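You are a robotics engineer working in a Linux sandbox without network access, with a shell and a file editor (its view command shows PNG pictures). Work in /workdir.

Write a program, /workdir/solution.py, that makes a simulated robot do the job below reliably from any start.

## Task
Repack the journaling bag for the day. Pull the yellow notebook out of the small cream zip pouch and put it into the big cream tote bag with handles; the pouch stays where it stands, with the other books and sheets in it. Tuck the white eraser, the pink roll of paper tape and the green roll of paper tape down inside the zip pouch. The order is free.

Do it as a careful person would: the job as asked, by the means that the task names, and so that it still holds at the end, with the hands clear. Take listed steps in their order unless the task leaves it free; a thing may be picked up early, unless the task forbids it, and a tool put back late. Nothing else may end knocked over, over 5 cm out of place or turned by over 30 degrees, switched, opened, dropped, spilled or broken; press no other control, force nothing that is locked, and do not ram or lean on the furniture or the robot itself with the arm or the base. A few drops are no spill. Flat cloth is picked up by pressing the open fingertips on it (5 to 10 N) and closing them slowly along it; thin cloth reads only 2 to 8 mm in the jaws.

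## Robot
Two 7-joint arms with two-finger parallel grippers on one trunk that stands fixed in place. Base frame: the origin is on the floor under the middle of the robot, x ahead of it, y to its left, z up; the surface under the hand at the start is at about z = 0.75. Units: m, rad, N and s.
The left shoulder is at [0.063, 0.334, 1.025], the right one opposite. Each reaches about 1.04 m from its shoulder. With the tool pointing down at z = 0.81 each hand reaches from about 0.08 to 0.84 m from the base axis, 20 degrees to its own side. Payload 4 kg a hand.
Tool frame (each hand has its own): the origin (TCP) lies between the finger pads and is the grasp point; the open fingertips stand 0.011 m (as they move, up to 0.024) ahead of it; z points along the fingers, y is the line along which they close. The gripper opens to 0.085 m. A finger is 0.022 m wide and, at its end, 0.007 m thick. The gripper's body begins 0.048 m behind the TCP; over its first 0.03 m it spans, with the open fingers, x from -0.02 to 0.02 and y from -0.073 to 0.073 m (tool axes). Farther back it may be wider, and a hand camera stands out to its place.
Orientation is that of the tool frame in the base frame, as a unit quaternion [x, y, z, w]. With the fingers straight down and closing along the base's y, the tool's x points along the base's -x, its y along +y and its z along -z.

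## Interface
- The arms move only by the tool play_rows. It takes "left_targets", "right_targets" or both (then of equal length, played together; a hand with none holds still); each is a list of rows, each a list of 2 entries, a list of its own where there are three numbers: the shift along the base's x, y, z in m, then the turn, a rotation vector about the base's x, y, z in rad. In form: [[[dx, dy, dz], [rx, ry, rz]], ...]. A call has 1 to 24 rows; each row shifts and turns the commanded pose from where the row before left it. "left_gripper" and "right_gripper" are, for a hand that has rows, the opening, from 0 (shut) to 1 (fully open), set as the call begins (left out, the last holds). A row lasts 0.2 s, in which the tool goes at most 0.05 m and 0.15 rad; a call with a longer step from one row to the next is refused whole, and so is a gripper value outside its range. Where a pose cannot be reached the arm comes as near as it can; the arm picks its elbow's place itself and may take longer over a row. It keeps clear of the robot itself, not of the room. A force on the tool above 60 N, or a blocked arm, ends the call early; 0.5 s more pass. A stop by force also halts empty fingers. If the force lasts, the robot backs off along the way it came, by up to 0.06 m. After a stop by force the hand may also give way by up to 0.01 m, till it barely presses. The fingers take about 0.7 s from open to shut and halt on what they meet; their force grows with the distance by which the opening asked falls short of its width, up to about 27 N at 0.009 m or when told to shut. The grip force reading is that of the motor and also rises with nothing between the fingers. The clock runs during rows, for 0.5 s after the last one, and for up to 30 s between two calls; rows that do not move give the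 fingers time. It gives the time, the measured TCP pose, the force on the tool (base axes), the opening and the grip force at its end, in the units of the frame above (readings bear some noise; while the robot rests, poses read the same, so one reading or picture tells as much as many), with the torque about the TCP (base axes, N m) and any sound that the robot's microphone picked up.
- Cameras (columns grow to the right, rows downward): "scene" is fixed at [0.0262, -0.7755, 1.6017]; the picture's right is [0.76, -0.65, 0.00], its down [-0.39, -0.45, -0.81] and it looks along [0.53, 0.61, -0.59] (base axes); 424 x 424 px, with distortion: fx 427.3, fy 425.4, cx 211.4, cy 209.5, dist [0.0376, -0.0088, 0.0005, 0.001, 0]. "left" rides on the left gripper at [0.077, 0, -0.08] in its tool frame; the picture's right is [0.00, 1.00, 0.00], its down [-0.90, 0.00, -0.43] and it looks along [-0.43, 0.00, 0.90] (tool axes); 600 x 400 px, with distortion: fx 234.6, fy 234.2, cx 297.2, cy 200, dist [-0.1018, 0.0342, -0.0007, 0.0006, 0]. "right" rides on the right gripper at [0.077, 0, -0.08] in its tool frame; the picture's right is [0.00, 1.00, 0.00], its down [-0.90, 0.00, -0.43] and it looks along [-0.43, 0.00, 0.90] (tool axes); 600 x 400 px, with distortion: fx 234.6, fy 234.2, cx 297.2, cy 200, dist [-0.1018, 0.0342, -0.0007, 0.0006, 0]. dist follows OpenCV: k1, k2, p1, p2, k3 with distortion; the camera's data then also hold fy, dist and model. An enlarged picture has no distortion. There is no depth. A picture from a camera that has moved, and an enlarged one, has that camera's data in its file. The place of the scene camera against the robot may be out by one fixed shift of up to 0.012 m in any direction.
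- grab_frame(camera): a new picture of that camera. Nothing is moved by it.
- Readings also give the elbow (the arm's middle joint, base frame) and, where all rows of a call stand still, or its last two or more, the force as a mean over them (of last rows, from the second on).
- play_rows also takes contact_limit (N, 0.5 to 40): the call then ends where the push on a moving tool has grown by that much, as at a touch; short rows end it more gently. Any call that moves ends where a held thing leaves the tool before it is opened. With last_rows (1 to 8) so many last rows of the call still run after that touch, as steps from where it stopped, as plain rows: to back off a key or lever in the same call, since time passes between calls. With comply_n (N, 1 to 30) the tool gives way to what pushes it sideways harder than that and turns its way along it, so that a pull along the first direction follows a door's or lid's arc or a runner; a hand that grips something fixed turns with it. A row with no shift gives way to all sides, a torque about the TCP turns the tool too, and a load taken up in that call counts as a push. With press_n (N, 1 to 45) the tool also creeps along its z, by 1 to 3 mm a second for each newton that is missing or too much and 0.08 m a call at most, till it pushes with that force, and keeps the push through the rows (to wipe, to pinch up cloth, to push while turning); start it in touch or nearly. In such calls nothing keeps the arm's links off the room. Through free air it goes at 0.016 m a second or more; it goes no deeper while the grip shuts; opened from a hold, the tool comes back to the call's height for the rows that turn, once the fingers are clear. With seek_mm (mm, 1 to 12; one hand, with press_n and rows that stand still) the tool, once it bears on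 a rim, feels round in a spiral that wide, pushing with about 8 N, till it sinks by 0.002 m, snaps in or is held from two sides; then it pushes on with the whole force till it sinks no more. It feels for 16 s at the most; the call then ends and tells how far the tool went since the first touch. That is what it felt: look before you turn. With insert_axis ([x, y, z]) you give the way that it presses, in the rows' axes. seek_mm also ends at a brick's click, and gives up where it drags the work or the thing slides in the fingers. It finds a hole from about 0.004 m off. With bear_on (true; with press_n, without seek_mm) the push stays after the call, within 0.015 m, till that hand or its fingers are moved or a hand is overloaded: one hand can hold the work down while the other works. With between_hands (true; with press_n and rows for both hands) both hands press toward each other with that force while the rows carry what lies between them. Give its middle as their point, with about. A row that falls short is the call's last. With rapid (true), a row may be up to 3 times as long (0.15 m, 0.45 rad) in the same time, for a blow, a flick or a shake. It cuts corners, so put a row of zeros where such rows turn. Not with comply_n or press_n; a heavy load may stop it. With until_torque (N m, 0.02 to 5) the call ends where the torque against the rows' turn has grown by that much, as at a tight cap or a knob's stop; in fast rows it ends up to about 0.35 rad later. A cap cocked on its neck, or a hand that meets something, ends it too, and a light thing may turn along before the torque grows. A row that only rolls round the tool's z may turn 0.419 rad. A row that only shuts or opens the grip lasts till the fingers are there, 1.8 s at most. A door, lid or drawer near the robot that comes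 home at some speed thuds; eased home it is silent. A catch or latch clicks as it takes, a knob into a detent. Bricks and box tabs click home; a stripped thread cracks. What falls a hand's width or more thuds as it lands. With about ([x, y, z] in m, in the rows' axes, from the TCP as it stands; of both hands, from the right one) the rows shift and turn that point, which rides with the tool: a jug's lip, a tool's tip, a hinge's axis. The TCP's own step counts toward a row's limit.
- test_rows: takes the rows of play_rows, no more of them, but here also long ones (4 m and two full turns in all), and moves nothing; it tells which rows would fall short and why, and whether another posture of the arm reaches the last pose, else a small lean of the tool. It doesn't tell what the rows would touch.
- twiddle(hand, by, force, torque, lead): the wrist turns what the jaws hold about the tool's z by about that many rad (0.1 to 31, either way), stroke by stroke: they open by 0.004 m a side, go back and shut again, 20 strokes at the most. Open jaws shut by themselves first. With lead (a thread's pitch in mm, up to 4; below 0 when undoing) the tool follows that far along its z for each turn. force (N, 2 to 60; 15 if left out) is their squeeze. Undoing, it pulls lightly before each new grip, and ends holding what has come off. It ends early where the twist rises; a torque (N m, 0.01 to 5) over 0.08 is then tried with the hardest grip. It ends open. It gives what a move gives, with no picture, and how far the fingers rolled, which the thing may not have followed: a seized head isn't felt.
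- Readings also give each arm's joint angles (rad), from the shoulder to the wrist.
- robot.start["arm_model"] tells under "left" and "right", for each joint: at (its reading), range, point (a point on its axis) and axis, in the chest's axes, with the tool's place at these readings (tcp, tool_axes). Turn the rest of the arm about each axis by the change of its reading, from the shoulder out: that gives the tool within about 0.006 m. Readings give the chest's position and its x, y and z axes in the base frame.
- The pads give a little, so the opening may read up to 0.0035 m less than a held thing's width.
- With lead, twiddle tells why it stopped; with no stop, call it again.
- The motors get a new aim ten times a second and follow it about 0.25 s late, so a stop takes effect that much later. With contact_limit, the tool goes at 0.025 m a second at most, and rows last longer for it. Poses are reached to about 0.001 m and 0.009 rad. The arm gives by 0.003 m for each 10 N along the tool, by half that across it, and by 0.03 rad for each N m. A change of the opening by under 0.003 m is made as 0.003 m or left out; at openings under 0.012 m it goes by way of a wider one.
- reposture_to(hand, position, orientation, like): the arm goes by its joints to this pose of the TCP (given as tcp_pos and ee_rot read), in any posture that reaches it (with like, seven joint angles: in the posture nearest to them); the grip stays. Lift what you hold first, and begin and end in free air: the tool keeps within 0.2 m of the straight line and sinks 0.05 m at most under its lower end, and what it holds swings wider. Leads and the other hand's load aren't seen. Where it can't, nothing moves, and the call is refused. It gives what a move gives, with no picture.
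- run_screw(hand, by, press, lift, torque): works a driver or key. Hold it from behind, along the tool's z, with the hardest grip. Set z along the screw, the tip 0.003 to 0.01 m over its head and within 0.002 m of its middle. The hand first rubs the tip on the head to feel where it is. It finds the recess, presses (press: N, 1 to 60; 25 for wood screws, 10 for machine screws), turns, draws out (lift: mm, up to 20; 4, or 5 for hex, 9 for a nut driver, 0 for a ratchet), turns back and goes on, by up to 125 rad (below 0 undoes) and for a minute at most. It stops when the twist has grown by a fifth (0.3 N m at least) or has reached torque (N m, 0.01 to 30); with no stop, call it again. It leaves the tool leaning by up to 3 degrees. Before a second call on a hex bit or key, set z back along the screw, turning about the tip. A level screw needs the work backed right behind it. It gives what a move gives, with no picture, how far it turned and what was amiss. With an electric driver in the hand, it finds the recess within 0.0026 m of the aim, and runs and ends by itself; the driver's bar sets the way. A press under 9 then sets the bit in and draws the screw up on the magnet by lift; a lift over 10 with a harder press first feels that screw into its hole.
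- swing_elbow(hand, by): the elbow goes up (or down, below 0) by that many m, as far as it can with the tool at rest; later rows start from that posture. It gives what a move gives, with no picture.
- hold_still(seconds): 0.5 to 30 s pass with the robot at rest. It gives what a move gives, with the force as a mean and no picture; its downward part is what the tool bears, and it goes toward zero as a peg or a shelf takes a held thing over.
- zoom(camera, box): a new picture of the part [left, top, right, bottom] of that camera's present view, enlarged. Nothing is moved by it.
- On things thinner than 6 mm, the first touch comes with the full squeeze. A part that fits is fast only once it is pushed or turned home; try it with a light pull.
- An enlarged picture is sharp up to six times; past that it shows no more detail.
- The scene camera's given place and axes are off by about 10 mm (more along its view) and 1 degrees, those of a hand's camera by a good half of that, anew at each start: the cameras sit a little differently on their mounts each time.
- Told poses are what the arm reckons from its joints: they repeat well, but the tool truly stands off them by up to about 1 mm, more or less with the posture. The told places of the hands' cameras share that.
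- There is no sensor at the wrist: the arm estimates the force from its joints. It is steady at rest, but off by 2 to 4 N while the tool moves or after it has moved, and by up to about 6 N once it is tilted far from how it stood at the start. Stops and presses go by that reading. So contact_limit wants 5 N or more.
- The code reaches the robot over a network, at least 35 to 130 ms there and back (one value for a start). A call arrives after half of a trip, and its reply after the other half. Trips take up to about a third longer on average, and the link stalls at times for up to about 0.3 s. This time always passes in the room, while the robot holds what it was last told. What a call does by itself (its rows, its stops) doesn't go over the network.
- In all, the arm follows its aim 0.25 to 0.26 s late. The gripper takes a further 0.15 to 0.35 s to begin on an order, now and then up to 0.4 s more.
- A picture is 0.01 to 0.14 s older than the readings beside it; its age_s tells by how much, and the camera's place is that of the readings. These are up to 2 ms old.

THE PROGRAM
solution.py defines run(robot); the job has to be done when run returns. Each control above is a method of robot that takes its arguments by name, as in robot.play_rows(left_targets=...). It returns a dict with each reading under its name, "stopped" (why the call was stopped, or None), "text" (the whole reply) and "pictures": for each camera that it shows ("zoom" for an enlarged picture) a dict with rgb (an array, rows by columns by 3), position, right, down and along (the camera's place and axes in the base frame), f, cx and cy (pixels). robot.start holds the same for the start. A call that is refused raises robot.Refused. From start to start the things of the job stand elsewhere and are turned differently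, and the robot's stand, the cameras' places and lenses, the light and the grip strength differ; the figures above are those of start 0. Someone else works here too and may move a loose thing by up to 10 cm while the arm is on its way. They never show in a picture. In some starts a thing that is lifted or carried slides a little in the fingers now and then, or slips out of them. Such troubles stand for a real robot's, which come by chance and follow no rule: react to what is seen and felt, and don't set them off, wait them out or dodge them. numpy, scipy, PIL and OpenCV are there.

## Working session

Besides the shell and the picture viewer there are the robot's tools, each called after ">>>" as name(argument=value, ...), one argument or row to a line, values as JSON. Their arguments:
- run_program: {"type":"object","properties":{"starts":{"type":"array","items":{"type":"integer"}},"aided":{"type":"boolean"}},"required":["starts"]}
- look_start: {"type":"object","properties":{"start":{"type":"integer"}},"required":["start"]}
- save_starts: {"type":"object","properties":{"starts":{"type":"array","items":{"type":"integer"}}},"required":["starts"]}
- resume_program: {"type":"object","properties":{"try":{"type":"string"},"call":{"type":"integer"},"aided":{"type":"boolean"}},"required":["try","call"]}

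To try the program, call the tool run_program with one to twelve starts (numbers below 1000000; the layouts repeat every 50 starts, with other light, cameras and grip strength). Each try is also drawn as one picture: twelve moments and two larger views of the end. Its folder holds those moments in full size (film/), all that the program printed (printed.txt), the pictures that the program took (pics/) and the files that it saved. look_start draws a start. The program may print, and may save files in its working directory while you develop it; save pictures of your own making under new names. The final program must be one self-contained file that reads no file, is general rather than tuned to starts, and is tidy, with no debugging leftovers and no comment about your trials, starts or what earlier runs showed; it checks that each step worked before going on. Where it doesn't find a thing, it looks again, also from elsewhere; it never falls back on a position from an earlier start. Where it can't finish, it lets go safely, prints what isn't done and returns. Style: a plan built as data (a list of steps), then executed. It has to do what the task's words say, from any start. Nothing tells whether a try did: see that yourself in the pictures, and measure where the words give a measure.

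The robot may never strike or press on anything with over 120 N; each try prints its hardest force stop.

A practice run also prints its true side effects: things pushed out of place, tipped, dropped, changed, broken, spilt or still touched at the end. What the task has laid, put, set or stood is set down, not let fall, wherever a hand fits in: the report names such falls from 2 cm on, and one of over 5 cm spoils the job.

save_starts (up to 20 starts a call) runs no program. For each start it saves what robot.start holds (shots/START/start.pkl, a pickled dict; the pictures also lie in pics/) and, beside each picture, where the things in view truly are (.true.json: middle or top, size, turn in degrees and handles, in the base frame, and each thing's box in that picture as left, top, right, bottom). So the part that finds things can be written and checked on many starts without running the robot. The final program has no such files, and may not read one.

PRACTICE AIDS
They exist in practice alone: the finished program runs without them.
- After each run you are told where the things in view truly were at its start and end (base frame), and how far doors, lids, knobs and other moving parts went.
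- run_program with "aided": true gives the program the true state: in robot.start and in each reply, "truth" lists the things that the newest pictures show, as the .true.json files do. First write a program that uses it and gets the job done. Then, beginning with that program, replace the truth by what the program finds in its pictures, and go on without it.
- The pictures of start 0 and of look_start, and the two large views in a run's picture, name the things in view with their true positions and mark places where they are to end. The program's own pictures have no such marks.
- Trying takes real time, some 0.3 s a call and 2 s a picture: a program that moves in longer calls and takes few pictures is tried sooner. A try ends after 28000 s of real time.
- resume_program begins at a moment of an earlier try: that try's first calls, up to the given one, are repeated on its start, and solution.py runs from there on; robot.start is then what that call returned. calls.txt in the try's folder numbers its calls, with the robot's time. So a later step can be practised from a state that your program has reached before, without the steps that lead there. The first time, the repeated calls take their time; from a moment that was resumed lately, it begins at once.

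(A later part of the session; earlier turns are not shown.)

```bash
cd /workdir/dev; cat head.py arm.py cam.py
```

```text
"""Repack the journaling bag: yellow notebook into the tote, eraser and tape rolls into the zip pouch."""
from collections.abc import Callable
from contextlib import suppress
from dataclasses import dataclass, replace
from functools import cache
from itertools import combinations, product

import cv2
import numpy as np
from scipy import ndimage
from scipy.optimize import least_squares
from scipy.spatial.transform import Rotation

rad = np.radians
UP = np.array([0.0, 0.0, 1.0])
DESK = 0.75
BOOK_TOPS = DESK + 0.1045

FINGERS_DOWN = Rotation.from_quat([1, 0, 0, 0])
CAMERA = np.array([0.077, 0.0, -0.08])
CAMERA_TILT = rad(25.5)
FULL_OPENING, HALF_OPEN = 0.085, 0.04
TIP_AHEAD, OPEN_TIP_AHEAD = 0.024, 0.011
TIP_HALF_WIDTH = 0.011
WRIST = np.array([0.0, 0.0, -0.309])
NEAREST_WRIST, FARTHEST_WRIST = 0.28, 0.725
# Spheres that cover a hand: x, y, z in the tool frame, and radius.
HAND = np.array([[0, 0.035, 0.005, 0.018], [0, -0.035, 0.005, 0.018], [0, 0.048, -0.05, 0.025], [0, -0.048, -0.05, 0.025],
                 [0, 0, -0.1, 0.045], [0, 0, -0.16, 0.045], [0, 0, -0.23, 0.05], [0, 0, -0.31, 0.06],
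                 [0.077, 0, -0.085, 0.03], [0.06, 0, -0.17, 0.045]])


class Trouble(Exception):
    """A step did not work out."""


class Lost(Trouble):
    """A thing is not to be found, so that trying again is of no use."""


# ---------------------------------------------------------------- geometry

def wrap(angle, period=2 * np.pi):
    return (angle + period / 2) % period - period / 2


def toward(angle):
    return np.array([np.cos(angle), np.sin(angle), 0.0])


def bearing(vector):
    return np.arctan2(vector[1], vector[0])


def raised_to(place, z):
    return np.array([place[0], place[1], z])


@dataclass(eq=False)
class Pose:
    """A tool pose. The camera is on the side of the heading, and a positive pitch leans the fingers that way."""
    pos: np.ndarray
    heading: float = 0.0
    pitch: float = 0.0
    roll: float = 0.0

    @classmethod
    def of(cls, pos, rot):
        heading, nod, roll = (rot * FINGERS_DOWN.inv()).as_euler('ZYX')
        return cls(np.array(pos, float), heading, -nod, roll)

    @classmethod
    def putting(cls, tool_point, place, *angles):
        """The pose with these angles that brings a point of the tool frame to a place."""
        return cls(place - cls(np.zeros(3), *angles).point(tool_point), *angles)

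    @property
    def rot(self):
        return Rotation.from_euler('ZYX', [self.heading, -self.pitch, self.roll]) * FINGERS_DOWN

    def point(self, tool_point):
        return self.pos + self.rot.apply(tool_point)

    def local(self, place):
        return self.rot.inv().apply(place - self.pos)

    def moved(self, shift):
        return replace(self, pos=self.pos + shift)

    def is_near(self, other, shift=0.006, turn=0.04):
        return np.linalg.norm(self.pos - other.pos) < shift and (self.rot * other.rot.inv()).magnitude() < turn

    def at_height(self, z):
        return replace(self, pos=raised_to(self.pos, z))


@dataclass(eq=False)
class Thing:
    """An upright box: the middle of its top, the direction of its length, its size, and how well a picture fitted it."""
    top: np.ndarray
    yaw: float
    size: np.ndarray
    score: float = 0.0

    @property
    def floor(self):
        return self.top[2] - self.size[2]

    @property
    def is_raised(self):
        return self.floor > DESK + 0.01

    @property
    def is_on_edge(self):
        return self.size[2] > self.size[1]

    @property
    def is_round(self):
        return self.size[0] == self.size[1]

    @property
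    def along(self):
        return toward(self.yaw)

    @property
    def across(self):
        return toward(self.yaw + np.pi / 2)

    def shift_from(self, other):
        """How far the ends of this thing are from where the other's are."""
        turn = 0 if self.is_round else abs(wrap(self.yaw - other.yaw, np.pi))
        return np.linalg.norm(self.top - other.top) + turn * self.size[0] / 2 + abs(self.size - other.size).sum()

    def distance(self, points):
        d = points - self.top
        outside = np.stack([abs(d @ self.along) - self.size[0] / 2, abs(d @ self.across) - self.size[1] / 2, d[..., 2]])
        return np.linalg.norm(np.maximum(outside, 0), axis=0)


def clearance(pose, things, spheres=HAND):
    centres = pose.point(spheres[:, :3])
    return min(((thing.distance(centres) - spheres[:, 3]).min() for thing in things), default=1.0)

# ---------------------------------------------------------------- arms


class Arm:
    """One arm: its readings, and moves along lists of poses."""

    def __init__(self, robot, hand, readings):
        self.robot, self.hand, self.readings = robot, hand, readings
        self.side = 1 if hand == 'left' else -1
        self.shoulder = np.add(robot.start['chest position'], [0.06, 0.333 * self.side, 0.0])
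        self.mount = np.zeros(6)
        self.asked = FULL_OPENING
        self.rest = Pose(np.array([0.35, 0.48 * self.side, 1.2]), 0.4 * self.side, rad(15))

    def call(self, control, **arguments):
        reply = getattr(self.robot, control)(**arguments)
        self.readings.update(reply)
        return reply

    def read(self, name):
        return self.readings[f'{self.hand}_{name}']

    @property
    def pose(self):
        return Pose.of(self.read('tcp_pos'), Rotation.from_quat(self.read('ee_rot')))

    @property
    def opening(self):
        return self.read('grip_width')

    def stretch(self, pose):
        return np.linalg.norm(pose.point(WRIST) - self.shoulder)

    def twist(self, pose):
        """The heading against the arm's own direction; the wrist cannot turn through half a circle from it."""
        return wrap(pose.heading - bearing(pose.pos - self.shoulder))

    def is_easy(self, pose):
        return NEAREST_WRIST + 0.001 < self.stretch(pose) < FARTHEST_WRIST and abs(self.twist(pose)) < 2.7

    def eased(self, pose, pivot=(0, 0, 0)):
        """The pose, pushed out if it is too near the shoulder, or leaned about a point of the tool if it is too far."""
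        if self.stretch(pose) < NEAREST_WRIST:
            return pose.moved((pose.point(WRIST) - self.shoulder) * (NEAREST_WRIST / self.stretch(pose) - 1))
        place = pose.point(pivot)
        axis = np.cross(pose.point(WRIST) - place, self.shoulder - place)
        nudge = Rotation.from_rotvec(axis / np.linalg.norm(axis) * rad(1))
        for _ in range(60):
            if self.stretch(pose) <= FARTHEST_WRIST:
                break
            rot = nudge * pose.rot
            pose = Pose.of(place - rot.apply(pivot), rot)
        return pose

    def view(self, place, rise, aside=0.0):
        """A pose from which the camera looks down on a place, as nearly from above (or from aside) as the arm reaches."""
        heading = bearing(place - self.shoulder)
        for lean in np.linspace(0, 1, 21):
            spot = place + UP * rise - toward(heading) * 0.2 * lean ** 3 + toward(heading + np.pi / 2) * self.side * aside
            pose = Pose.putting(CAMERA, spot, heading, CAMERA_TILT + rad(40) * min(1, 1.4 * lean))
            if self.stretch(pose) < FARTHEST_WRIST - 0.02:
                break
        return self.eased(pose)

    def between(self, poses, step, turn):
        """Poses about a step or a turn apart that lead from the first pose through the others."""
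        out = [poses[0]]
        for a, b in zip(poses, poses[1:]):
            swing = wrap(bearing(b.pos - self.shoulder) - bearing(a.pos - self.shoulder))
            turns = np.array([self.twist(b) - self.twist(a) + swing, b.pitch - a.pitch, b.roll - a.roll])
            if abs(wrap(turns[0])) < 0.3:
                turns[0] = wrap(turns[0])
            angle = np.hypot(abs(turns[0]) + abs(turns[2]), turns[1])
            count = int(max(np.linalg.norm(b.pos - a.pos) / step, angle / turn)) + 1
            for share in np.arange(1, count) / count:
                angles = np.add([a.heading, a.pitch, a.roll], share * turns)
                out.append(self.eased(Pose(a.pos + share * (b.pos - a.pos), *angles)))
            out.append(b)
        return out

    def rows(self, poses, step, turn):
        rows = []
        path = self.between([self.pose, *poses], step, turn)
        for a, b in zip(path, path[1:]):
            shift, rotation = b.pos - a.pos, (b.rot * a.rot.inv()).as_rotvec()
            parts = int(max(np.linalg.norm(shift) / step, np.linalg.norm(rotation) / turn) / 1.14) + 1
            rows += [[(shift / parts).tolist(), (rotation / parts).tolist()]] * parts
        return rows

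    def can_follow(self, poses):
        try:
            reply = self.robot.test_rows(**{f'{self.hand}_targets': self.rows(poses, 0.5, 0.7)})
        except self.robot.Refused:
            return False
        return 'fall short' not in reply['text']

    def follow(self, poses, step=0.04, turn=0.13, opening=None, **options):
        """Goes through the poses. Returns why the move was stopped, or None."""
        rows = self.rows(poses, step, turn)
        if opening is not None:
            self.asked = opening
            options[f'{self.hand}_gripper'] = opening / FULL_OPENING
        for first in range(0, len(rows), 24):
            reply = self.call('play_rows', **{f'{self.hand}_targets': rows[first:first + 24]}, **options)
            if reply['stopped'] or 'out of reach' in reply['text']:
                return reply['stopped']
        return None

    def go(self, poses, **options):
        """Goes through the poses in free air and makes sure that it got to the last."""
        for way in (poses, poses[-1:]):
            stopped = self.follow(way, **options)
            if stopped:
                raise Trouble(f'the {self.hand} arm was stopped: {stopped}')
            if self.pose.is_near(poses[-1]):
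                return
            if not self.pose.is_near(poses[-1], 0.025, 0.15):
                break
        raise Trouble(f'the {self.hand} arm fell short')

    def settle(self, goal):
        for _ in range(2):
            if not self.pose.is_near(goal, 0.0006, 0.006):
                self.go([goal])

    def lower(self, goal, beyond=0.0, slack=0.003, step=0.003, limit=5):
        """Feels its way down to a pose, or a little beyond. Returns how far above the pose it came to rest."""
        for _ in range(2):
            self.follow([goal.moved(-UP * beyond)], step=step, contact_limit=limit)
            height = self.pose.pos[2] - goal.pos[2]
            if height < slack:
                break
        return height

    def unwind(self, goal):
        """Goes to a high pose by way of the joints, so that the arm is in its usual posture there."""
        usual = [-self.side * bearing(goal.pos - self.shoulder), 0.3, 0, 1.2, 0, 1.6, -self.side * self.twist(goal)]
        try:
            self.call('reposture_to', hand=self.hand, position=goal.pos.tolist(),
                      orientation=goal.rot.as_quat().tolist(), like=usual)
        except self.robot.Refused:
            self.follow([goal])

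    def grip(self, opening):
        self.asked = min(opening, FULL_OPENING)
        still = [[[0, 0, 0], [0, 0, 0]]] * 4
        self.call('play_rows', **{f'{self.hand}_targets': still, f'{self.hand}_gripper': self.asked / FULL_OPENING})

    def look(self):
        self.call('hold_still', seconds=0.5)
        return Shot(self.call('grab_frame', camera=self.hand)['pictures'][self.hand], self.mount)


# ---------------------------------------------------------------- cameras

class Shot:
    """A picture from a hand camera. The mount is the camera's error: a shift and a turn in its own axes."""

    def __init__(self, picture, mount):
        self.rgb = picture['rgb']
        self.told_place = np.array(picture['position'], float)
        self.told_axes = np.column_stack([picture['right'], picture['down'], picture['along']])
        self.focal = np.array([picture['f'], picture.get('fy') or picture['f']])
        self.middle = np.array([picture['cx'], picture['cy']])
        self.lens = np.zeros(5) if picture.get('dist') is None else np.array(picture['dist'])
        self.mount = mount

    def frame(self, mount=None):
        mount = self.mount if mount is None else mount
        return self.told_place + self.told_axes @ mount[:3], self.told_axes @ Rotation.from_rotvec(mount[3:]).as_matrix()

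    @property
    def place(self):
        return self.frame()[0]

    def project(self, points):
        place, axes = self.frame()
        seen = (points - place) @ axes
        depth = np.maximum(seen[..., 2], 1e-3)
        x, y = seen[..., 0] / depth, seen[..., 1] / depth
        k1, k2, p1, p2, k3 = self.lens
        r = np.minimum(x * x + y * y, 4.0)
        scale = 1 + r * (k1 + r * (k2 + r * k3))
        bent = np.stack([x * scale + 2 * p1 * x * y + p2 * (r + 2 * x * x),
                         y * scale + p1 * (r + 2 * y * y) + 2 * p2 * x * y], -1)
        return bent * self.focal + self.middle

    def flatten(self, grid):
        """The picture's colours at the grid's points, and where these are in view."""
        pixels = self.project(grid.points).astype(np.float32)
        height, width = self.rgb.shape[:2]
        seen = (pixels > 1).all(-1) & (pixels < [width - 2, height - 2]).all(-1)
        spacing = np.linalg.norm(np.diff(pixels, axis=0), axis=-1)[seen[1:]]
        blur = 0.4 * np.median(spacing) if spacing.size else 0
        image = self.rgb.astype(np.float32)
        if blur > 0.5:
            image = cv2.GaussianBlur(image, (0, 0), blur)
        return cv2.remap(image, pixels[..., 0], pixels[..., 1], cv2.INTER_LINEAR, borderMode=cv2.BORDER_REPLICATE), seen


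class Grid:
    """Evenly spaced points on a level plane. Rows step along the yaw, columns across it."""

    def __init__(self, middle, yaw, length, width, cell):
        self.middle, self.yaw, self.cell = np.array(middle, float), yaw, cell
        self.half = np.round(np.array([length, width]) / 2 / cell).astype(int)
        self.points = self.place(np.stack(np.mgrid[:2 * self.half[0] + 1, :2 * self.half[1] + 1], -1))

    def place(self, index):
        offset = (np.asarray(index) - self.half) * self.cell
        return self.middle + offset[..., :1] * toward(self.yaw) + offset[..., 1:] * toward(self.yaw + np.pi / 2)


def blurred(image, sigma):
    return cv2.GaussianBlur(image.astype(np.float32), (0, 0), sigma)


def texture(image):
    """The fine pattern of a picture, free of its lighting."""
    level = np.log(image.mean(-1) + 10)
    detail = blurred(level, 0.8) - blurred(level, 4)
    return np.clip(128 + 45 * detail / np.sqrt(blurred(detail ** 2, 6) + 0.012 ** 2), 0, 255).astype(np.uint8)


def common_points(a, b):
    """Desk-level points at which two shots show the same detail, and how well each pair is fixed along x and y."""
    rise = max(a.place[2], b.place[2]) - DESK
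    grid = Grid([*(a.place + b.place)[:2] / 2, DESK], 0, 2.4 * rise, 2.4 * rise, rise / 280)
    (flat_a, seen_a), (flat_b, seen_b) = a.flatten(grid), b.flatten(grid)
    usable = ndimage.binary_erosion(seen_a & seen_b, iterations=10)
    first, second = texture(flat_a), texture(flat_b)
    corners = cv2.goodFeaturesToTrack(first, 1200, 0.02, 9, mask=usable.astype(np.uint8), blockSize=9)
    if corners is None:
        return np.zeros((0, 3)), np.zeros((0, 3)), np.zeros((0, 2, 2))
    there, found, _ = cv2.calcOpticalFlowPyrLK(first, second, corners, None, winSize=(21, 21), maxLevel=2)
    corners, there = corners[:, 0, ::-1], there[:, 0, ::-1]
    window = np.mgrid[-10:11, -10:11][:, None]
    patches = [ndimage.map_coordinates(image - 128.0, at.T[..., None, None] + window, order=1)
               for image, at in ((first, corners), (second, there))]
    alike = (patches[0] * patches[1]).sum((1, 2)) / (np.prod([np.linalg.norm(p, axis=(1, 2)) for p in patches], 0) + 1)
    slopes = [np.stack(np.gradient(p, axis=(1, 2)), -1) for p in patches]
    shared = np.einsum('nrci,nrcj->nij', *slopes)
    strength, ways = np.linalg.eigh(shared + shared.transpose(0, 2, 1))
    weights = np.clip(strength / (strength[:, 1:] + 1), 0, 1)[..., None] * ways.transpose(0, 2, 1)
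    good = (found.ravel() > 0) & (alike > 0.65)
    return grid.place(corners[good]), grid.place(there[good]), weights[good]


def calibrate(shots):
    """Sets the shots' shared mount so that they agree on where the details of the desk are."""
    mount = shots[0].mount
    for tolerances in ((0.004, 0.0015), (0.0008, 0.0004)):
        pairs = []
        for a, b in combinations(shots, 2):
            *points, weights = common_points(a, b)
            pairs.append((weights, [(s, (p - s.place) @ s.frame()[1]) for s, p in zip((a, b), points)]))

        def misfit(guess, tolerance):
            errors = [guess / [0.008, 0.008, 0.008, 0.012, 0.012, 0.012]]
            for weights, sightings in pairs:
                hits = []
                for shot, rays in sightings:
                    place, axes = shot.frame(guess)
                    rays = rays @ axes.T
                    hits.append(place[:2] + rays[:, :2] * (DESK - place[2]) / rays[:, 2:])
                errors.append(np.einsum('nij,nj->ni', weights, hits[0] - hits[1]).ravel() / tolerance)
            return np.concatenate(errors)

        for tolerance in tolerances:
            mount[:] = least_squares(misfit, mount, loss='cauchy', x_scale=1e-3, args=(tolerance,)).x
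```

```bash
cd /workdir/dev; cat find.py
```

```text
# ---------------------------------------------------------------- finding things

BRIGHTER = (1.0, 1.0, 1.0)
REDDER = (8.0, -8.0, 0.0)
LESS_RED = (-8.0, 8.0, 0.0)
YELLOWER = (3.0, 3.0, -6.0)
WHITER = (0.0, 0.0, 3.0)
# Tape colours, as the logarithms of red over green and of green over blue.
TINTS = {'pink': (0.2, 0.02), 'green': (-0.11, 0.08), 'yellow': (0.1, 0.28)}


def edges(corners, colour, count):
    """Probes along a line of corners (mm). To the left of the line the colour is stronger than to its right."""
    corners = np.array(corners, float) / 1000
    run = np.r_[0, np.cumsum(np.linalg.norm(np.diff(corners, axis=0), axis=1))]
    marks = np.linspace(0, run[-1], count + 1)
    stops = np.column_stack([np.interp(marks, run, column) for column in corners.T])
    return [((a + b) / 2, bearing(b - a) + np.pi / 2, colour) for a, b in zip(stops, stops[1:])]


def stripe(corners, colour, count, width):
    """Probes along both sides of a stripe of that colour and width (mm)."""
    return [(point - width / 2000 * toward(inward)[:2], inward, colour)
            for point, normal, _ in edges(corners, colour, count) for inward in (normal, normal + np.pi)]


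def ring(radius, colour, count, width):
    return stripe([radius * toward(angle)[:2] for angle in np.linspace(0, 2 * np.pi, 8 * count)], colour, count, width)


def rectangle(u0, u1, v0, v1, colour, along, across):
    corners = [(u0, v0), (u1, v0), (u1, v1), (u0, v1), (u0, v0)]
    return [probe for i, count in enumerate([along, across] * 2) for probe in edges(corners[i:i + 2], colour, count)]


@dataclass(eq=False)
class Model:
    """What a thing's top looks like: its edges, the turn after which it looks the same, and the score it must reach."""
    name: str
    size: np.ndarray
    probes: list
    period: float
    least: float
    tint: str = None
    floor: float = DESK

    @property
    def level(self):
        return self.floor + self.size[2]

    def at(self, place, yaw):
        return Thing(raised_to(place, self.level), yaw, self.size)

    def ways_to_lie(self):
        """The models of a loose thing that lies flat on the desk, stands on edge there, or lies on the books."""
        half_length, _, half_thickness = self.size * 500
        narrow = rectangle(-half_length, half_length, -half_thickness, half_thickness, BRIGHTER, 8, 5)
        on_edge = replace(self, size=self.size[[0, 2, 1]], probes=narrow, period=np.pi, least=0.72)
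        return [self, on_edge, replace(self, floor=BOOK_TOPS)]


POUCH_RIM = [(-95, 7.5), (-75, 18.5), (-60, 24), (-40, 27.5), (-5, 30), (35, 33), (55, 30), (65, 26), (87, 3),
             (55, -23.5), (35, -32.5), (15, -36.5), (-5, -37), (-25, -35), (-45, -29.5), (-65, -20.5), (-95, -1)]
PINK_ROLL = Model('pink roll', np.array([0.042, 0.042, 0.015]), ring(18, BRIGHTER, 24, 6), 0, 0.52, 'pink')
GREEN_ROLL = replace(PINK_ROLL, name='green roll', tint='green')
ERASER = Model('eraser', np.array([0.062, 0.022, 0.012]), rectangle(-31, 31, -11, 11, BRIGHTER, 10, 6), np.pi, 0.7)
POUCH = Model('pouch', np.array([0.21, 0.07, 0.125]), stripe(POUCH_RIM, BRIGHTER, 32, 5.5), 2 * np.pi, 0.5)
NOTEBOOK = Model('yellow notebook', np.array([0.156, 0.0132, 0.109]), rectangle(-78, 78, -6.6, 6.6, YELLOWER, 16, 3), np.pi, 0.45)
# Both covers are matched one by one here, so that the notebook in its gap, which looks narrower, does not fit.
NOTEBOOK_ON_BOOKS = replace(NOTEBOOK, floor=BOOK_TOPS, least=0.3,
                            probes=[probe for v in (-5.3, 5.3) for probe in stripe([(-77, v), (77, v)], YELLOWER, 20, 2.8)])
FALLEN_NOTEBOOK = replace(NOTEBOOK, size=NOTEBOOK.size[[0, 2, 1]], least=0.48,
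                          probes=rectangle(-78, 78, -54.5, 54.5, YELLOWER, 12, 8))
MEMO = Model('white memo book', np.array([0.146, 0.0125, BOOK_TOPS - DESK]),
             rectangle(-73, 73, -6.25, 6.25, WHITER, 16, 2), np.pi, 0.55)
# The tote is found by the red planner with a strap that stands in it.
PLANNER = Model('tote', np.array([0.184, 0.036, 0.136]),
                rectangle(-13, 13, -14, 14, REDDER, 0, 6) + stripe([(-90, 0), (90, 0)], REDDER, 8, 36)
                + rectangle(-85, -15, -14, 14, LESS_RED, 4, 0) + rectangle(15, 85, -14, 14, LESS_RED, 4, 0)
                + rectangle(-86, 86, -13, 13, BRIGHTER, 0, 3), np.pi, 0.42)


def search(shot, model, grid, turns, count=1):
    """The places on the grid where the model fits best, with scores of at most 1."""
    flat, seen = shot.flatten(grid)
    slopes = np.gradient(blurred(np.log(flat + 12), 1.0) * 2.8, axis=(0, 1))
    margin = int(max(np.linalg.norm(probe[0]) for probe in model.probes) / grid.cell) + 2
    rows, columns = seen.shape

    @cache
    def response(colour, direction):
        along, across, _ = toward(direction * np.pi / 12)
        contrast = (along * slopes[0] + across * slopes[1]) @ np.float32(colour)
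        return np.pad((np.tanh(contrast) * seen).astype(np.float32), margin)

    best, best_turn = np.full(seen.shape, -np.inf, np.float32), np.zeros(seen.shape)
    for turn in turns:
        total = np.zeros_like(best)
        for point, normal, colour in model.probes:
            offset = point[0] * toward(turn) + point[1] * toward(turn + np.pi / 2)
            row, column = np.round(offset[:2] / grid.cell).astype(int) + margin
            total += response(colour, round((normal + turn) * 12 / np.pi) % 24)[row:row + rows, column:column + columns]
        best_turn[total > best] = turn
        best = np.maximum(best, total)
    peaks = np.argwhere(best == ndimage.maximum_filter(best, int(0.03 / grid.cell)))
    peaks = peaks[np.argsort(-best[tuple(peaks.T)])[:count]]
    return [Thing(grid.place(peak), grid.yaw + best_turn[tuple(peak)], model.size, best[tuple(peak)] / len(model.probes))
            for peak in peaks]


def tint_of(shot, roll):
    grid = Grid(roll.top, 0, 0.044, 0.044, 0.001)
    radii = np.linalg.norm(grid.points - roll.top, axis=-1)
    on_tape = radii < 0.006 if roll.is_on_edge else abs(radii - 0.0185) < 0.0015
    tint = -np.diff(np.log(np.median(shot.flatten(grid)[0][on_tape], axis=0) + 8))
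    return min(TINTS, key=lambda name: np.linalg.norm(tint - TINTS[name]))


def scan(shot, model, middle, extent):
    """All good fits of the model, at any turn, in a square of the desk."""
    cell = 0.0025 if model.size[0] > 0.1 else 0.002
    turns = np.arange(0, model.period + 1e-6, 2.5 * cell / model.size[0])
    fits = search(shot, model, Grid(raised_to(middle, model.level), 0, extent, extent, cell), turns, 5)
    return [fit for fit in fits if fit.score > model.least and (model.tint is None or tint_of(shot, fit) == model.tint)]


def refine(shot, model, thing, cell=0.0008):
    """Fits the model finely where it is expected. Returns None if it does not fit there."""
    grid = Grid(raised_to(thing.top, model.level), thing.yaw, *(model.size[:2] + 0.025), cell)
    turns = np.arange(-10, 11) * cell / model.size[0] if model.period else [0]
    fit, = search(shot, model, grid, turns)
    return fit if fit.score > model.least else None


def apart(thing, others):
    return all(np.linalg.norm(thing.top - other.top) > 0.02 for other in others)


def best_of(things):
    return max(filter(None, things), key=lambda thing: thing.score, default=None)


def locate(shot, models, near, plausible=bool):
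    """The best fit of any of the models in a close view, up to a hand's width from a place. None if there is none."""
    return best_of(refine(shot, model, fit) for model in models
                   for fit in scan(shot, model, near, 0.26 + model.size[0]) if plausible(fit))


def gap_in(shot, pouch):
    """The gap that the notebook has left in the pouch, to the right of the memo book. None if it does not show."""
    grid = Grid(raised_to(pouch.top + pouch.across * 0.015, BOOK_TOPS), pouch.yaw, 0.2, 0.05, 0.0005)
    memo, = search(shot, MEMO, grid, rad(np.arange(-5, 5.1, 0.25)))
    if memo.score < MEMO.least:
        return None
    grid = Grid(memo.top, memo.yaw, 0.11, 0.07, 0.0004)
    blue = np.median(shot.flatten(grid)[0][..., 2], axis=0)
    slope = ndimage.gaussian_filter1d(np.log(blue + 5), 1.5, order=1)
    offsets = (np.arange(len(blue)) - grid.half[1]) * grid.cell
    left = offsets[np.argmax(slope * (abs(offsets + MEMO.size[1] / 2) < 0.002))]
    right = offsets[np.argmin(slope * (abs(offsets - left + 0.015) < 0.0058))]
    middle = memo.top + memo.across * (left + right) / 2 + memo.along * ((pouch.top - memo.top) @ memo.along)
    return Thing(middle, memo.yaw, np.array([MEMO.size[0], left - right, MEMO.size[2]]))


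def desk_edge(shot):
    """How far ahead the desk begins, in a shot from above its front edge: there the colour changes all along a line."""
    grid = Grid([*shot.place[:2], DESK], 0, 0.26, 0.36, 0.001)
    colours = np.log(shot.flatten(grid)[0] + 12)
    change = np.median(ndimage.gaussian_filter1d(np.diff(colours), 3, axis=0, order=1), axis=1)
    return grid.points[np.argmax(np.linalg.norm(change, axis=1)), 0, 0]


class Clutter:
    """Where things lie on the desk: the places that look unlike bare wood in every shot."""

    def __init__(self, shots, loose):
        self.grid = Grid([0.65, 0, DESK + 0.01], 0, 1.1, 2.0, 0.004)
        self.taken = np.ones(self.grid.points.shape[:2], bool)
        for shot in shots:
            flat, seen = shot.flatten(self.grid)
            level = np.log(flat + 8)
            tint = level[..., 0] - level[..., 2]
            contrast = np.sqrt(blurred((level - blurred(level, 2.5)) ** 2, 2).mean(-1))
            self.taken &= ~seen | (abs(tint - np.median(tint[seen])) > 0.3) | (contrast > 0.09)
        for thing in loose:
            self.taken &= thing.distance(self.grid.points) > 0.016

    def share(self, points):
        """The share of these points that have something lying under them."""
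        index = (np.reshape(points, (-1, 3)) - self.grid.middle)[:, :2] / self.grid.cell + self.grid.half
        return ndimage.map_coordinates(self.taken.astype(float), index.T, order=0, cval=1).mean()

    def news(self, earlier):
        """The places where something lies now and nothing did earlier, the largest first."""
        patches, count = ndimage.label(ndimage.binary_opening(self.taken & ~ndimage.binary_dilation(earlier.taken), iterations=2))
        cells = sorted((np.argwhere(patches == number + 1) for number in range(count)), key=len, reverse=True)
        return [self.grid.place(patch.mean(0)) for patch in cells]
```

```bash
cd /workdir/dev; sed -n 1,420p job.py
```

```text
# ---------------------------------------------------------------- grasps

PICK_PITCH = rad(50)
SLOT_SHIFTS = {PINK_ROLL: -0.022, GREEN_ROLL: 0.022, ERASER: 0.0}
# The notebook is turned askew so that it can stand on its neighbours, and then gripped again further down.
NOTEBOOK_SKEW, REGRIP = rad(9), 0.019
# The notebook's way into the tote: its lower edge across the gap, that edge's height over the desk, and its least lean.
INTO_TOTE = [(-0.012, 0.215, 28), (-0.007, 0.12, 25), (-0.003, 0.09, 23), (0.001, 0.03, 20), (0, 0.008, 20)]
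# A fallen notebook is slid to a spot beside the robot's stand, where a hand can get under the desk's edge.
BESIDE_STAND, OVERHANG = np.array([0.25, -0.62, DESK]), 0.038


@dataclass(eq=False)
class Grasp:
    """A way to take a thing. Its lead, in the tool frame, is the edge that goes first into the bag.

    A small thing goes into the pouch from one side (1 or -1), at a shift along it and a tilt in degrees.
    With side 0 it is only laid down flat in a better place. A shallow grasp holds the notebook by a narrow strip.
    """
    model: Model
    item: Thing
    arm: Arm
    pose: Pose
    width: float
    lead: np.ndarray
    side: int = 0
    shift: float = 0.0
    tilt: float = 0.0
    cost: float = 0.0
    shallow: bool = False

    def leading(self, place, turn=0.0):
        """The grasp's pose, turned about the vertical, with its lead at a place."""
        return Pose.putting(self.lead, place, self.pose.heading + turn, self.pose.pitch, self.pose.roll)

    def made_at(self, pose):
        """The same thing, where it is, gripped with the hand at another pose."""
        return replace(self, pose=pose, lead=pose.local(self.pose.point(self.lead)))

    def is_seated(self, shot, pose):
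        """Whether a shot with the hand at a pose shows the far edge of the small thing where the fingers took it."""
        grid = Grid(self.pose.point(self.lead) + UP * self.item.size[2], self.pose.heading, 0.016, 0.012, 0.0005)
        grid.points = pose.point(self.pose.local(grid.points.reshape(-1, 3))).reshape(grid.points.shape)
        colours = np.log(np.median(shot.flatten(grid)[0], axis=1) + 12)
        return np.linalg.norm(ndimage.gaussian_filter1d(colours, 2, axis=0, order=1)[8:-8], axis=1).max() > 0.018


def side_grasps(model, arm, item, pitch):
    """Grasps on the sides of a small thing. The slanted ones leave its far part free."""
    if item.is_round:
        ways = [(heading, *item.size[:2]) for heading in rad(np.arange(0, 360, 15))]
    else:
        quarters = (1, 3) if item.is_on_edge else range(4)
        ways = [(item.yaw + quarter * np.pi / 2, *np.roll(item.size[:2], quarter)) for quarter in quarters]
    for heading, length, width in ways:
        inset = 0 if item.is_round else min(0.015, 0.28 * length)
        back = (0.0126 + inset) * np.sin(pitch) / np.sin(PICK_PITCH)
        height = TIP_AHEAD * np.cos(pitch) + TIP_HALF_WIDTH * np.sin(pitch)
        pose = Pose(raised_to(item.top - toward(heading) * back, item.floor + height), heading, pitch)
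        lead = pose.local(raised_to(item.top + toward(heading) * length / 2, item.floor))
        yield Grasp(model, item, arm, pose, width, lead, cost=0.8 * (width > length))


def tips_height(pose):
    return min(pose.point([x, 0, TIP_AHEAD])[2] for x in (-TIP_HALF_WIDTH, TIP_HALF_WIDTH))


def in_gap(grasp, gap, tilt, depth):
    """The pose that holds an item on edge, tilted back by some degrees, in the middle of the gap and so deep in it."""
    heading = gap.yaw + grasp.side * np.pi / 2
    across = (depth * np.tan(rad(tilt)) - grasp.model.size[2] * np.cos(rad(tilt))) / 2
    return Pose.putting(grasp.lead, gap.top + toward(heading) * across - UP * depth, heading, PICK_PITCH + rad(tilt - 90))


def way_into_gap(grasp, gap):
    """Poses that drive the item's lower edge between the books like a wedge, and then stand it upright there."""
    wedged = in_gap(grasp, gap, grasp.tilt, grasp.model.size[2] * np.sin(rad(grasp.tilt)) + 0.002)
    way = [wedged.moved(UP * (BOOK_TOPS + 0.004 - wedged.point(grasp.lead)[2])), wedged]
    for tilt, wanted in ((22, 0.011), (13, 0.011), (4, 0.022)):
        free = tips_height(in_gap(grasp, gap, tilt, 0)) - BOOK_TOPS
        if free > 0.008:
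            way.append(in_gap(grasp, gap, tilt, min(wanted, free)))
    return way


def book_grasp(arm, book, pitch, shallow):
    """A pinch on the notebook's top. In its gap only a strip of it is free, and the fingertips rest on its neighbours."""
    along = toward(wrap(book.yaw, np.pi))
    depth = NOTEBOOK.level - BOOK_TOPS + REGRIP * (not shallow)
    corner = book.top - UP * depth - along * (0.011 - 0.006 * min(1, pitch / rad(20)))
    pose = Pose.putting([-TIP_HALF_WIDTH, 0, TIP_AHEAD], corner, bearing(along), pitch)
    foot = pose.local(raised_to(book.top, book.floor))
    return Grasp(NOTEBOOK, book, arm, pose, book.size[1], foot, cost=(pitch / rad(20)) ** 2, shallow=shallow)


def leaning(lead, place, heading, lean, slant):
    """The pose that holds the notebook leaning sideways with its lead at a place, the fingers at a slant in its plane."""
    rot = Rotation.from_euler('ZXY', [heading, lean, slant]) * FINGERS_DOWN
    return Pose.of(place - rot.apply(lead), rot)


def edge_grasp(arm, book, edge):
    """A pinch on the overhanging notebook, tipped up on its far edge, and the pose that hooks a finger under it before."""
    heading, tilt, slant = book.yaw % np.pi, rad(15), rad(-25)
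    inward = toward(heading - np.pi / 2)
    far_edge = raised_to(book.top + inward * book.size[1] / 2, DESK)
    reach = far_edge[0] - edge + 0.011
    under = leaning([0, -HALF_OPEN / 2, TIP_AHEAD], far_edge - inward * reach - UP * 0.007, heading, tilt - np.pi / 2, slant)
    lead = np.array([reach * np.sin(slant), 0, TIP_AHEAD + reach * np.cos(slant)])
    pose = leaning(lead, far_edge + UP * book.size[2] / 2, heading, tilt - np.pi / 2, slant)
    return Grasp(NOTEBOOK, book, arm, pose, book.size[2], lead), under


def into_tote(planner):
    """The level direction in which one crosses the tote from its front to the planner."""
    return toward(wrap(planner.yaw - np.pi / 2, np.pi))


def way_into_tote(grasp, planner, offset=0.0):
    """Poses that slide the held notebook down in front of the tote's books, and its last lean. None if out of reach."""
    arm, inward = grasp.arm, into_tote(planner)
    heading = bearing(inward) - arm.side * np.pi / 2
    slant = (grasp.pose.rot * FINGERS_DOWN.inv()).as_euler('ZXY')[2]
    way = []
    for across, height, least in INTO_TOTE:
        place = raised_to(planner.top + inward * (across + offset - 0.054) - toward(heading) * 0.008, DESK + height)
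        for lean in rad(np.arange(least, 50)):
            pose = leaning(grasp.lead, place, heading, arm.side * lean, slant)
            if arm.stretch(pose) < FARTHEST_WRIST:
                break
        else:
            return None
        way.append(pose)
    return way, lean


# ---------------------------------------------------------------- the job

class Job:
    def __init__(self, robot):
        self.robot = robot
        readings = dict(robot.start)
        self.arms = [Arm(robot, hand, readings) for hand in ('left', 'right')]
        self.places = {}
        self.clues = {}
        self.lookalikes = {FALLEN_NOTEBOOK: []}
        self.clutter = None
        self.held = None
        self.stowed = False
        self.edge = None
        self.tried = []
        self.detour_cost = 0.0

    # Moving about

    @property
    def bags(self):
        if POUCH not in self.places or PLANNER not in self.places:
            return []
        pouch, planner = self.places[POUCH], self.places[PLANNER]
        tote = Thing(raised_to(planner.top - into_tote(planner) * 0.045, DESK + 0.21), planner.yaw, np.array([0.28, 0.27, 0.21]))
        return [replace(pouch, top=pouch.top + UP * 0.005), tote]

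    def loose(self, but=None):
        return [self.places[model] for model in SLOT_SHIFTS if model in self.places and model is not but]

    def route(self, start, goal):
        """Up, across and down to the goal, as low as clears the bags."""
        arm = self.arm
        spheres = np.vstack([HAND, [*self.held.lead, 0.02]]) if self.held else HAND
        for height in (0.93, 0.97, 1.01, 1.05, 1.1):
            way = [arm.eased(pose.at_height(max(height, pose.pos[2]))) for pose in (start, goal)]
            if min(clearance(pose, self.bags, spheres) for pose in arm.between(way, 0.04, 0.2)) > 0.035:
                break
        return way + [goal]

    def travel(self, goal, **options):
        near = self.arm.pose.is_near(goal, 0.045, 0.6)
        self.arm.go([goal] if near else self.route(self.arm.pose, goal), **options)

    def park(self):
        arm = self.arm
        arm.follow([arm.eased(arm.pose.at_height(max(arm.pose.pos[2], 1.12)))])
        arm.unwind(arm.rest)

    def use(self, arm):
        if arm is not self.arm:
            self.park()
            self.arm = arm

    # Holding

    def hold(self, grasp):
        self.held = grasp.made_at(self.arm.pose)
        self.check_hold()

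    @property
    def holding(self):
        arm = self.arm
        return self.held is not None and arm.asked + 0.0015 < arm.opening and abs(arm.opening - self.held.width) < 0.005

    def check_hold(self):
        if not self.holding:
            raise Trouble('the fingers do not hold it')

    def release(self, room):
        self.held = None
        self.arm.grip(self.arm.opening + room)

    # Looking

    def survey_shots(self, arm):
        y = arm.side * 0.32
        arm.unwind(Pose(np.array([0.45, y, 1.12]), arm.side * np.pi / 2))
        shots = [arm.look()]
        for pose in (Pose(np.array([0.5, y, 1.2]), 0, rad(28)), Pose(np.array([0.66, 0.8 * y, 1.17]), -0.2 * arm.side, rad(48))):
            arm.follow([pose])
            shots.append(arm.look())
        arm.follow([arm.rest])
        return shots

    def fits(self, model, shots):
        fits = [fit for shot in shots for fit in scan(shot, model, shot.place + [0.1, 0, 0], 1.2)]
        return sorted(fits, key=lambda fit: -fit.score)

    def survey(self):
        """Notes the best fit of each model. The other fits are other things that look like it."""
        shots = []
        for arm in self.arms:
            own = [Shot(self.robot.start['pictures'][arm.hand], arm.mount), *self.survey_shots(arm)]
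            calibrate(own)
            shots += own
        for model in (POUCH, PLANNER, *SLOT_SHIFTS):
            fits = self.fits(model, shots)
            self.lookalikes[model] = [fit for fit in fits if fits[0].distance(fit.top) > 0.12]
            if fits:
                self.places[model] = fits[0]
            elif model not in SLOT_SHIFTS:
                raise Trouble(f'the {model.name} is not in sight')
        self.clutter = Clutter(shots, self.loose())

    def is_plausible(self, model, fit):
        if not apart(fit, self.lookalikes[model] + self.loose(model)):
            return False
        if model not in SLOT_SHIFTS:
            return True
        over_pouch = self.places[POUCH].distance(fit.top) == 0
        under = Grid(fit.top, fit.yaw, *fit.size[:2], 0.004).points
        return over_pouch == fit.is_raised and not (fit.is_on_edge and self.clutter.share(under) > 0.7)

    def spot(self, model, shot, near):
        """Notes where the shot shows a thing, if it does so near a place."""
        models = model.ways_to_lie() if model in SLOT_SHIFTS else [model]
        thing = locate(shot, models, near, lambda fit: self.is_plausible(model, fit))
        if thing:
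            self.places[model] = thing
        return thing

    def look_around(self, model, near):
        """Looks for a loose thing from one side and from above, as glare may hide it in either view."""
        for aside in (0.15, 0.0):
            with suppress(Trouble):
                self.travel(self.arm.view(near, 0.33, aside))
            thing = self.spot(model, self.arm.look(), near)
            if thing:
                return thing
        return None

    def lose(self, model, clue):
        self.places.pop(model, None)
        self.clues[model] = raised_to(clue, DESK)

    def likely_spots(self, model):
        """Where a lost thing was last, and then what a new look over the whole desk suggests."""
        if model in self.clues:
            yield self.clues[model]
        self.park()
        shots = [shot for arm in self.arms for shot in self.survey_shots(arm)]
        yield from [fit.top for fit in self.fits(model, shots) if self.is_plausible(model, fit)][:2]
        yield from Clutter(shots, self.loose()).news(self.clutter)[:3]
        yield raised_to(self.places[POUCH].top, DESK)

    def search(self, model):
        for spot in self.likely_spots(model):
            self.use(min(self.arms, key=lambda arm: np.linalg.norm(spot - arm.shoulder) - 0.2 * (arm is self.arm)))
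            if self.look_around(model, spot):
                return
        raise Lost(f'the {model.name} is nowhere to be seen')

    def look_into_tote(self):
        """A close shot of the tote, taken again if the tote has moved, and from further off if it does not show."""
        extra = 0.0
        for attempt in range(4):
            before = self.places[PLANNER]
            self.travel(self.arm.view(before.top - [0.07 + extra, 0, 0], 0.32 + extra), step=0.03, turn=0.12)
            shot = self.arm.look()
            planner = self.spot(PLANNER, shot, before.top)
            if planner and planner.shift_from(before) < 0.025 and (not extra or attempt == 3):
                return shot
            extra = 0.0 if planner else 0.1
        raise Trouble('the tote is not where it was')

    def look_into_pouch(self, rise):
        """A shot from above the pouch, by which its place is brought up to date."""
        self.travel(self.arm.view(self.places[POUCH].top, rise), step=0.03, turn=0.12)
        shot = self.arm.look()
        self.spot(POUCH, shot, self.places[POUCH].top)
        return shot

    # The notebook

    def choose_book_grasp(self, arms, book):
        options = []
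        for arm, pitch in product(arms, rad(np.arange(0, 40, 5))):
            grasp = book_grasp(arm, book, pitch, not book.is_raised)
            way = way_into_tote(book_grasp(arm, book, pitch, False), self.places[PLANNER])
            foot = raised_to(book.top, BOOK_TOPS + 0.012)
            if way and max(arm.stretch(grasp.leading(foot, turn)) for turn in (0, NOTEBOOK_SKEW)) < FARTHEST_WRIST:
                options.append(replace(grasp, cost=grasp.cost + ((way[1] - rad(20)) / rad(7)) ** 2))
        if not options:
            raise Trouble('no arm reaches both the notebook and the tote')
        return min(options, key=lambda grasp: grasp.cost)

    def notebook_in_pouch(self, rises):
        """The notebook as it stands on its neighbours or in its gap. None if no look from these heights shows it."""
        shot, pouch = self.look_into_pouch(0.27), self.places[POUCH]
        book = locate(shot, [NOTEBOOK_ON_BOOKS], pouch.top, lambda fit: pouch.distance(raised_to(fit.top, DESK)) == 0)
        for rise in rises:
            book = book or refine(self.look_into_pouch(rise), NOTEBOOK, self.places[POUCH], 0.0005)
        return book

    def check_tote(self):
        """Brings the tote's place up to date, and notes whether the notebook stands in it."""
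        shot, planner = self.look_into_tote(), self.places[PLANNER]
        fits = scan(shot, NOTEBOOK, planner.top - into_tote(planner) * 0.06, 0.24)
        self.stowed = any(-0.11 < (thing.top - planner.top) @ into_tote(planner) < -0.03 for thing in fits)

    def notebook_is_in_pouch(self):
        pouch = self.places[POUCH]
        self.use(self.choose_book_grasp(self.arms, NOTEBOOK.at(pouch.top, pouch.yaw)).arm)
        self.check_tote()
        self.places[NOTEBOOK] = self.notebook_in_pouch((0.2, 0.23, 0.17))
        return self.places[NOTEBOOK] is not None

    def pinch_notebook(self):
        arm, book = self.arm, self.places[NOTEBOOK]
        grasp = self.choose_book_grasp([arm], book)
        level_with_top = grasp.pose.moved(UP * (book.top[2] - tips_height(grasp.pose)))
        arm.go([level_with_top.moved(UP * 0.055), level_with_top.moved(UP * 0.03)], opening=0.022 if grasp.shallow else 0.032)
        if refine(arm.look(), NOTEBOOK_ON_BOOKS if book.is_raised else NOTEBOOK, book, 0.0005) is None:
            raise Trouble('it is no longer under the fingers')
        arm.go([level_with_top.moved(UP * 0.0075)], step=0.01)
        arm.settle(level_with_top.moved(UP * 0.0075))
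        if arm.lower(grasp.pose, 0.001, 0.002, step=0.002) > 0.002:
            raise Trouble('the fingers did not get down beside it')
        arm.grip(grasp.width - 0.0035 if grasp.shallow else 0)
        self.hold(grasp)

    def deepen_grip(self):
        if self.held.shallow:
            self.lift_notebook()
            self.stand_notebook()
            self.regrip_notebook()

    def lift_notebook(self):
        """Raises the notebook nearly out of its gap, drawing it back from under the end of the zip."""
        arm, grasp, pouch = self.arm, self.held, self.places[POUCH]
        foot = grasp.pose.point(grasp.lead)
        foot_back = foot - pouch.along * np.clip((foot - pouch.top) @ pouch.along + 0.004, -0.01, 0.011)
        arm.go([grasp.leading(0.2 * foot + 0.8 * foot_back + UP * 0.008)], step=0.004)
        arm.go([grasp.leading(raised_to(foot_back, z)) for z in (DESK + 0.04, BOOK_TOPS - 0.015)], step=0.02)
        self.check_hold()

    def stand_notebook(self):
        """Turns the notebook askew just over its neighbours, and stands it on them."""
        arm, grasp = self.arm, self.held
        sunk = grasp.leading(arm.pose.point(grasp.lead))
        upright = grasp.leading(raised_to(sunk.point(grasp.lead), BOOK_TOPS - 0.001))
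        askew = grasp.leading(upright.point(grasp.lead), NOTEBOOK_SKEW)
        for rise in (0.003, 0.006, 0.01):
            clear = upright.moved(UP * rise)
            arm.follow([clear, clear, askew.moved(UP * rise), askew.moved(UP * 0.001)], step=0.012, turn=0.06)
            self.check_hold()
            height = arm.lower(askew, 0.006, 0.004, step=0.002)
            self.check_hold()
            if height > -0.004:
                return
            arm.go([upright.moved(-UP * 0.005), sunk], step=0.01)
        raise Trouble('it does not come to stand on its neighbours')

    def regrip_notebook(self):
        """Eases the grip just so far that the fingers slide down the covers while they still steady the notebook."""
        arm, grasp = self.arm, self.held
        foot = raised_to(arm.pose.point(grasp.lead), BOOK_TOPS - 0.001)
        standing = grasp.leading(foot, wrap(arm.pose.heading - grasp.pose.heading))
        self.held = None
        for play in (0.0013, 0.0045):
            arm.grip(grasp.width + play)
            if arm.lower(standing.moved(-UP * REGRIP), step=0.005) < 0.003:
                break
        arm.grip(0)
        self.hold(replace(grasp, pose=standing, shallow=False))

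    def lift_off_pouch(self):
        arm = self.arm
        arm.go([arm.eased(arm.pose.moved(UP * (BOOK_TOPS + 0.035 - arm.pose.point(self.held.lead)[2])))], step=0.012)
        self.check_hold()
        arm.follow([arm.eased(arm.pose.moved(UP * 0.075 - toward(arm.pose.heading) * 0.03))], step=0.025)
        self.check_hold()

    def stow_notebook(self):
        arm = self.arm
        for offset in (0, -0.01, 0.006):
            way, _ = way_into_tote(self.held, self.places[PLANNER], offset) or (None, None)
            if way is None:
                continue
            arm.go(way[:1], step=0.025, turn=0.1)
            self.check_hold()
            arm.go(way[1:2], step=0.015)
```

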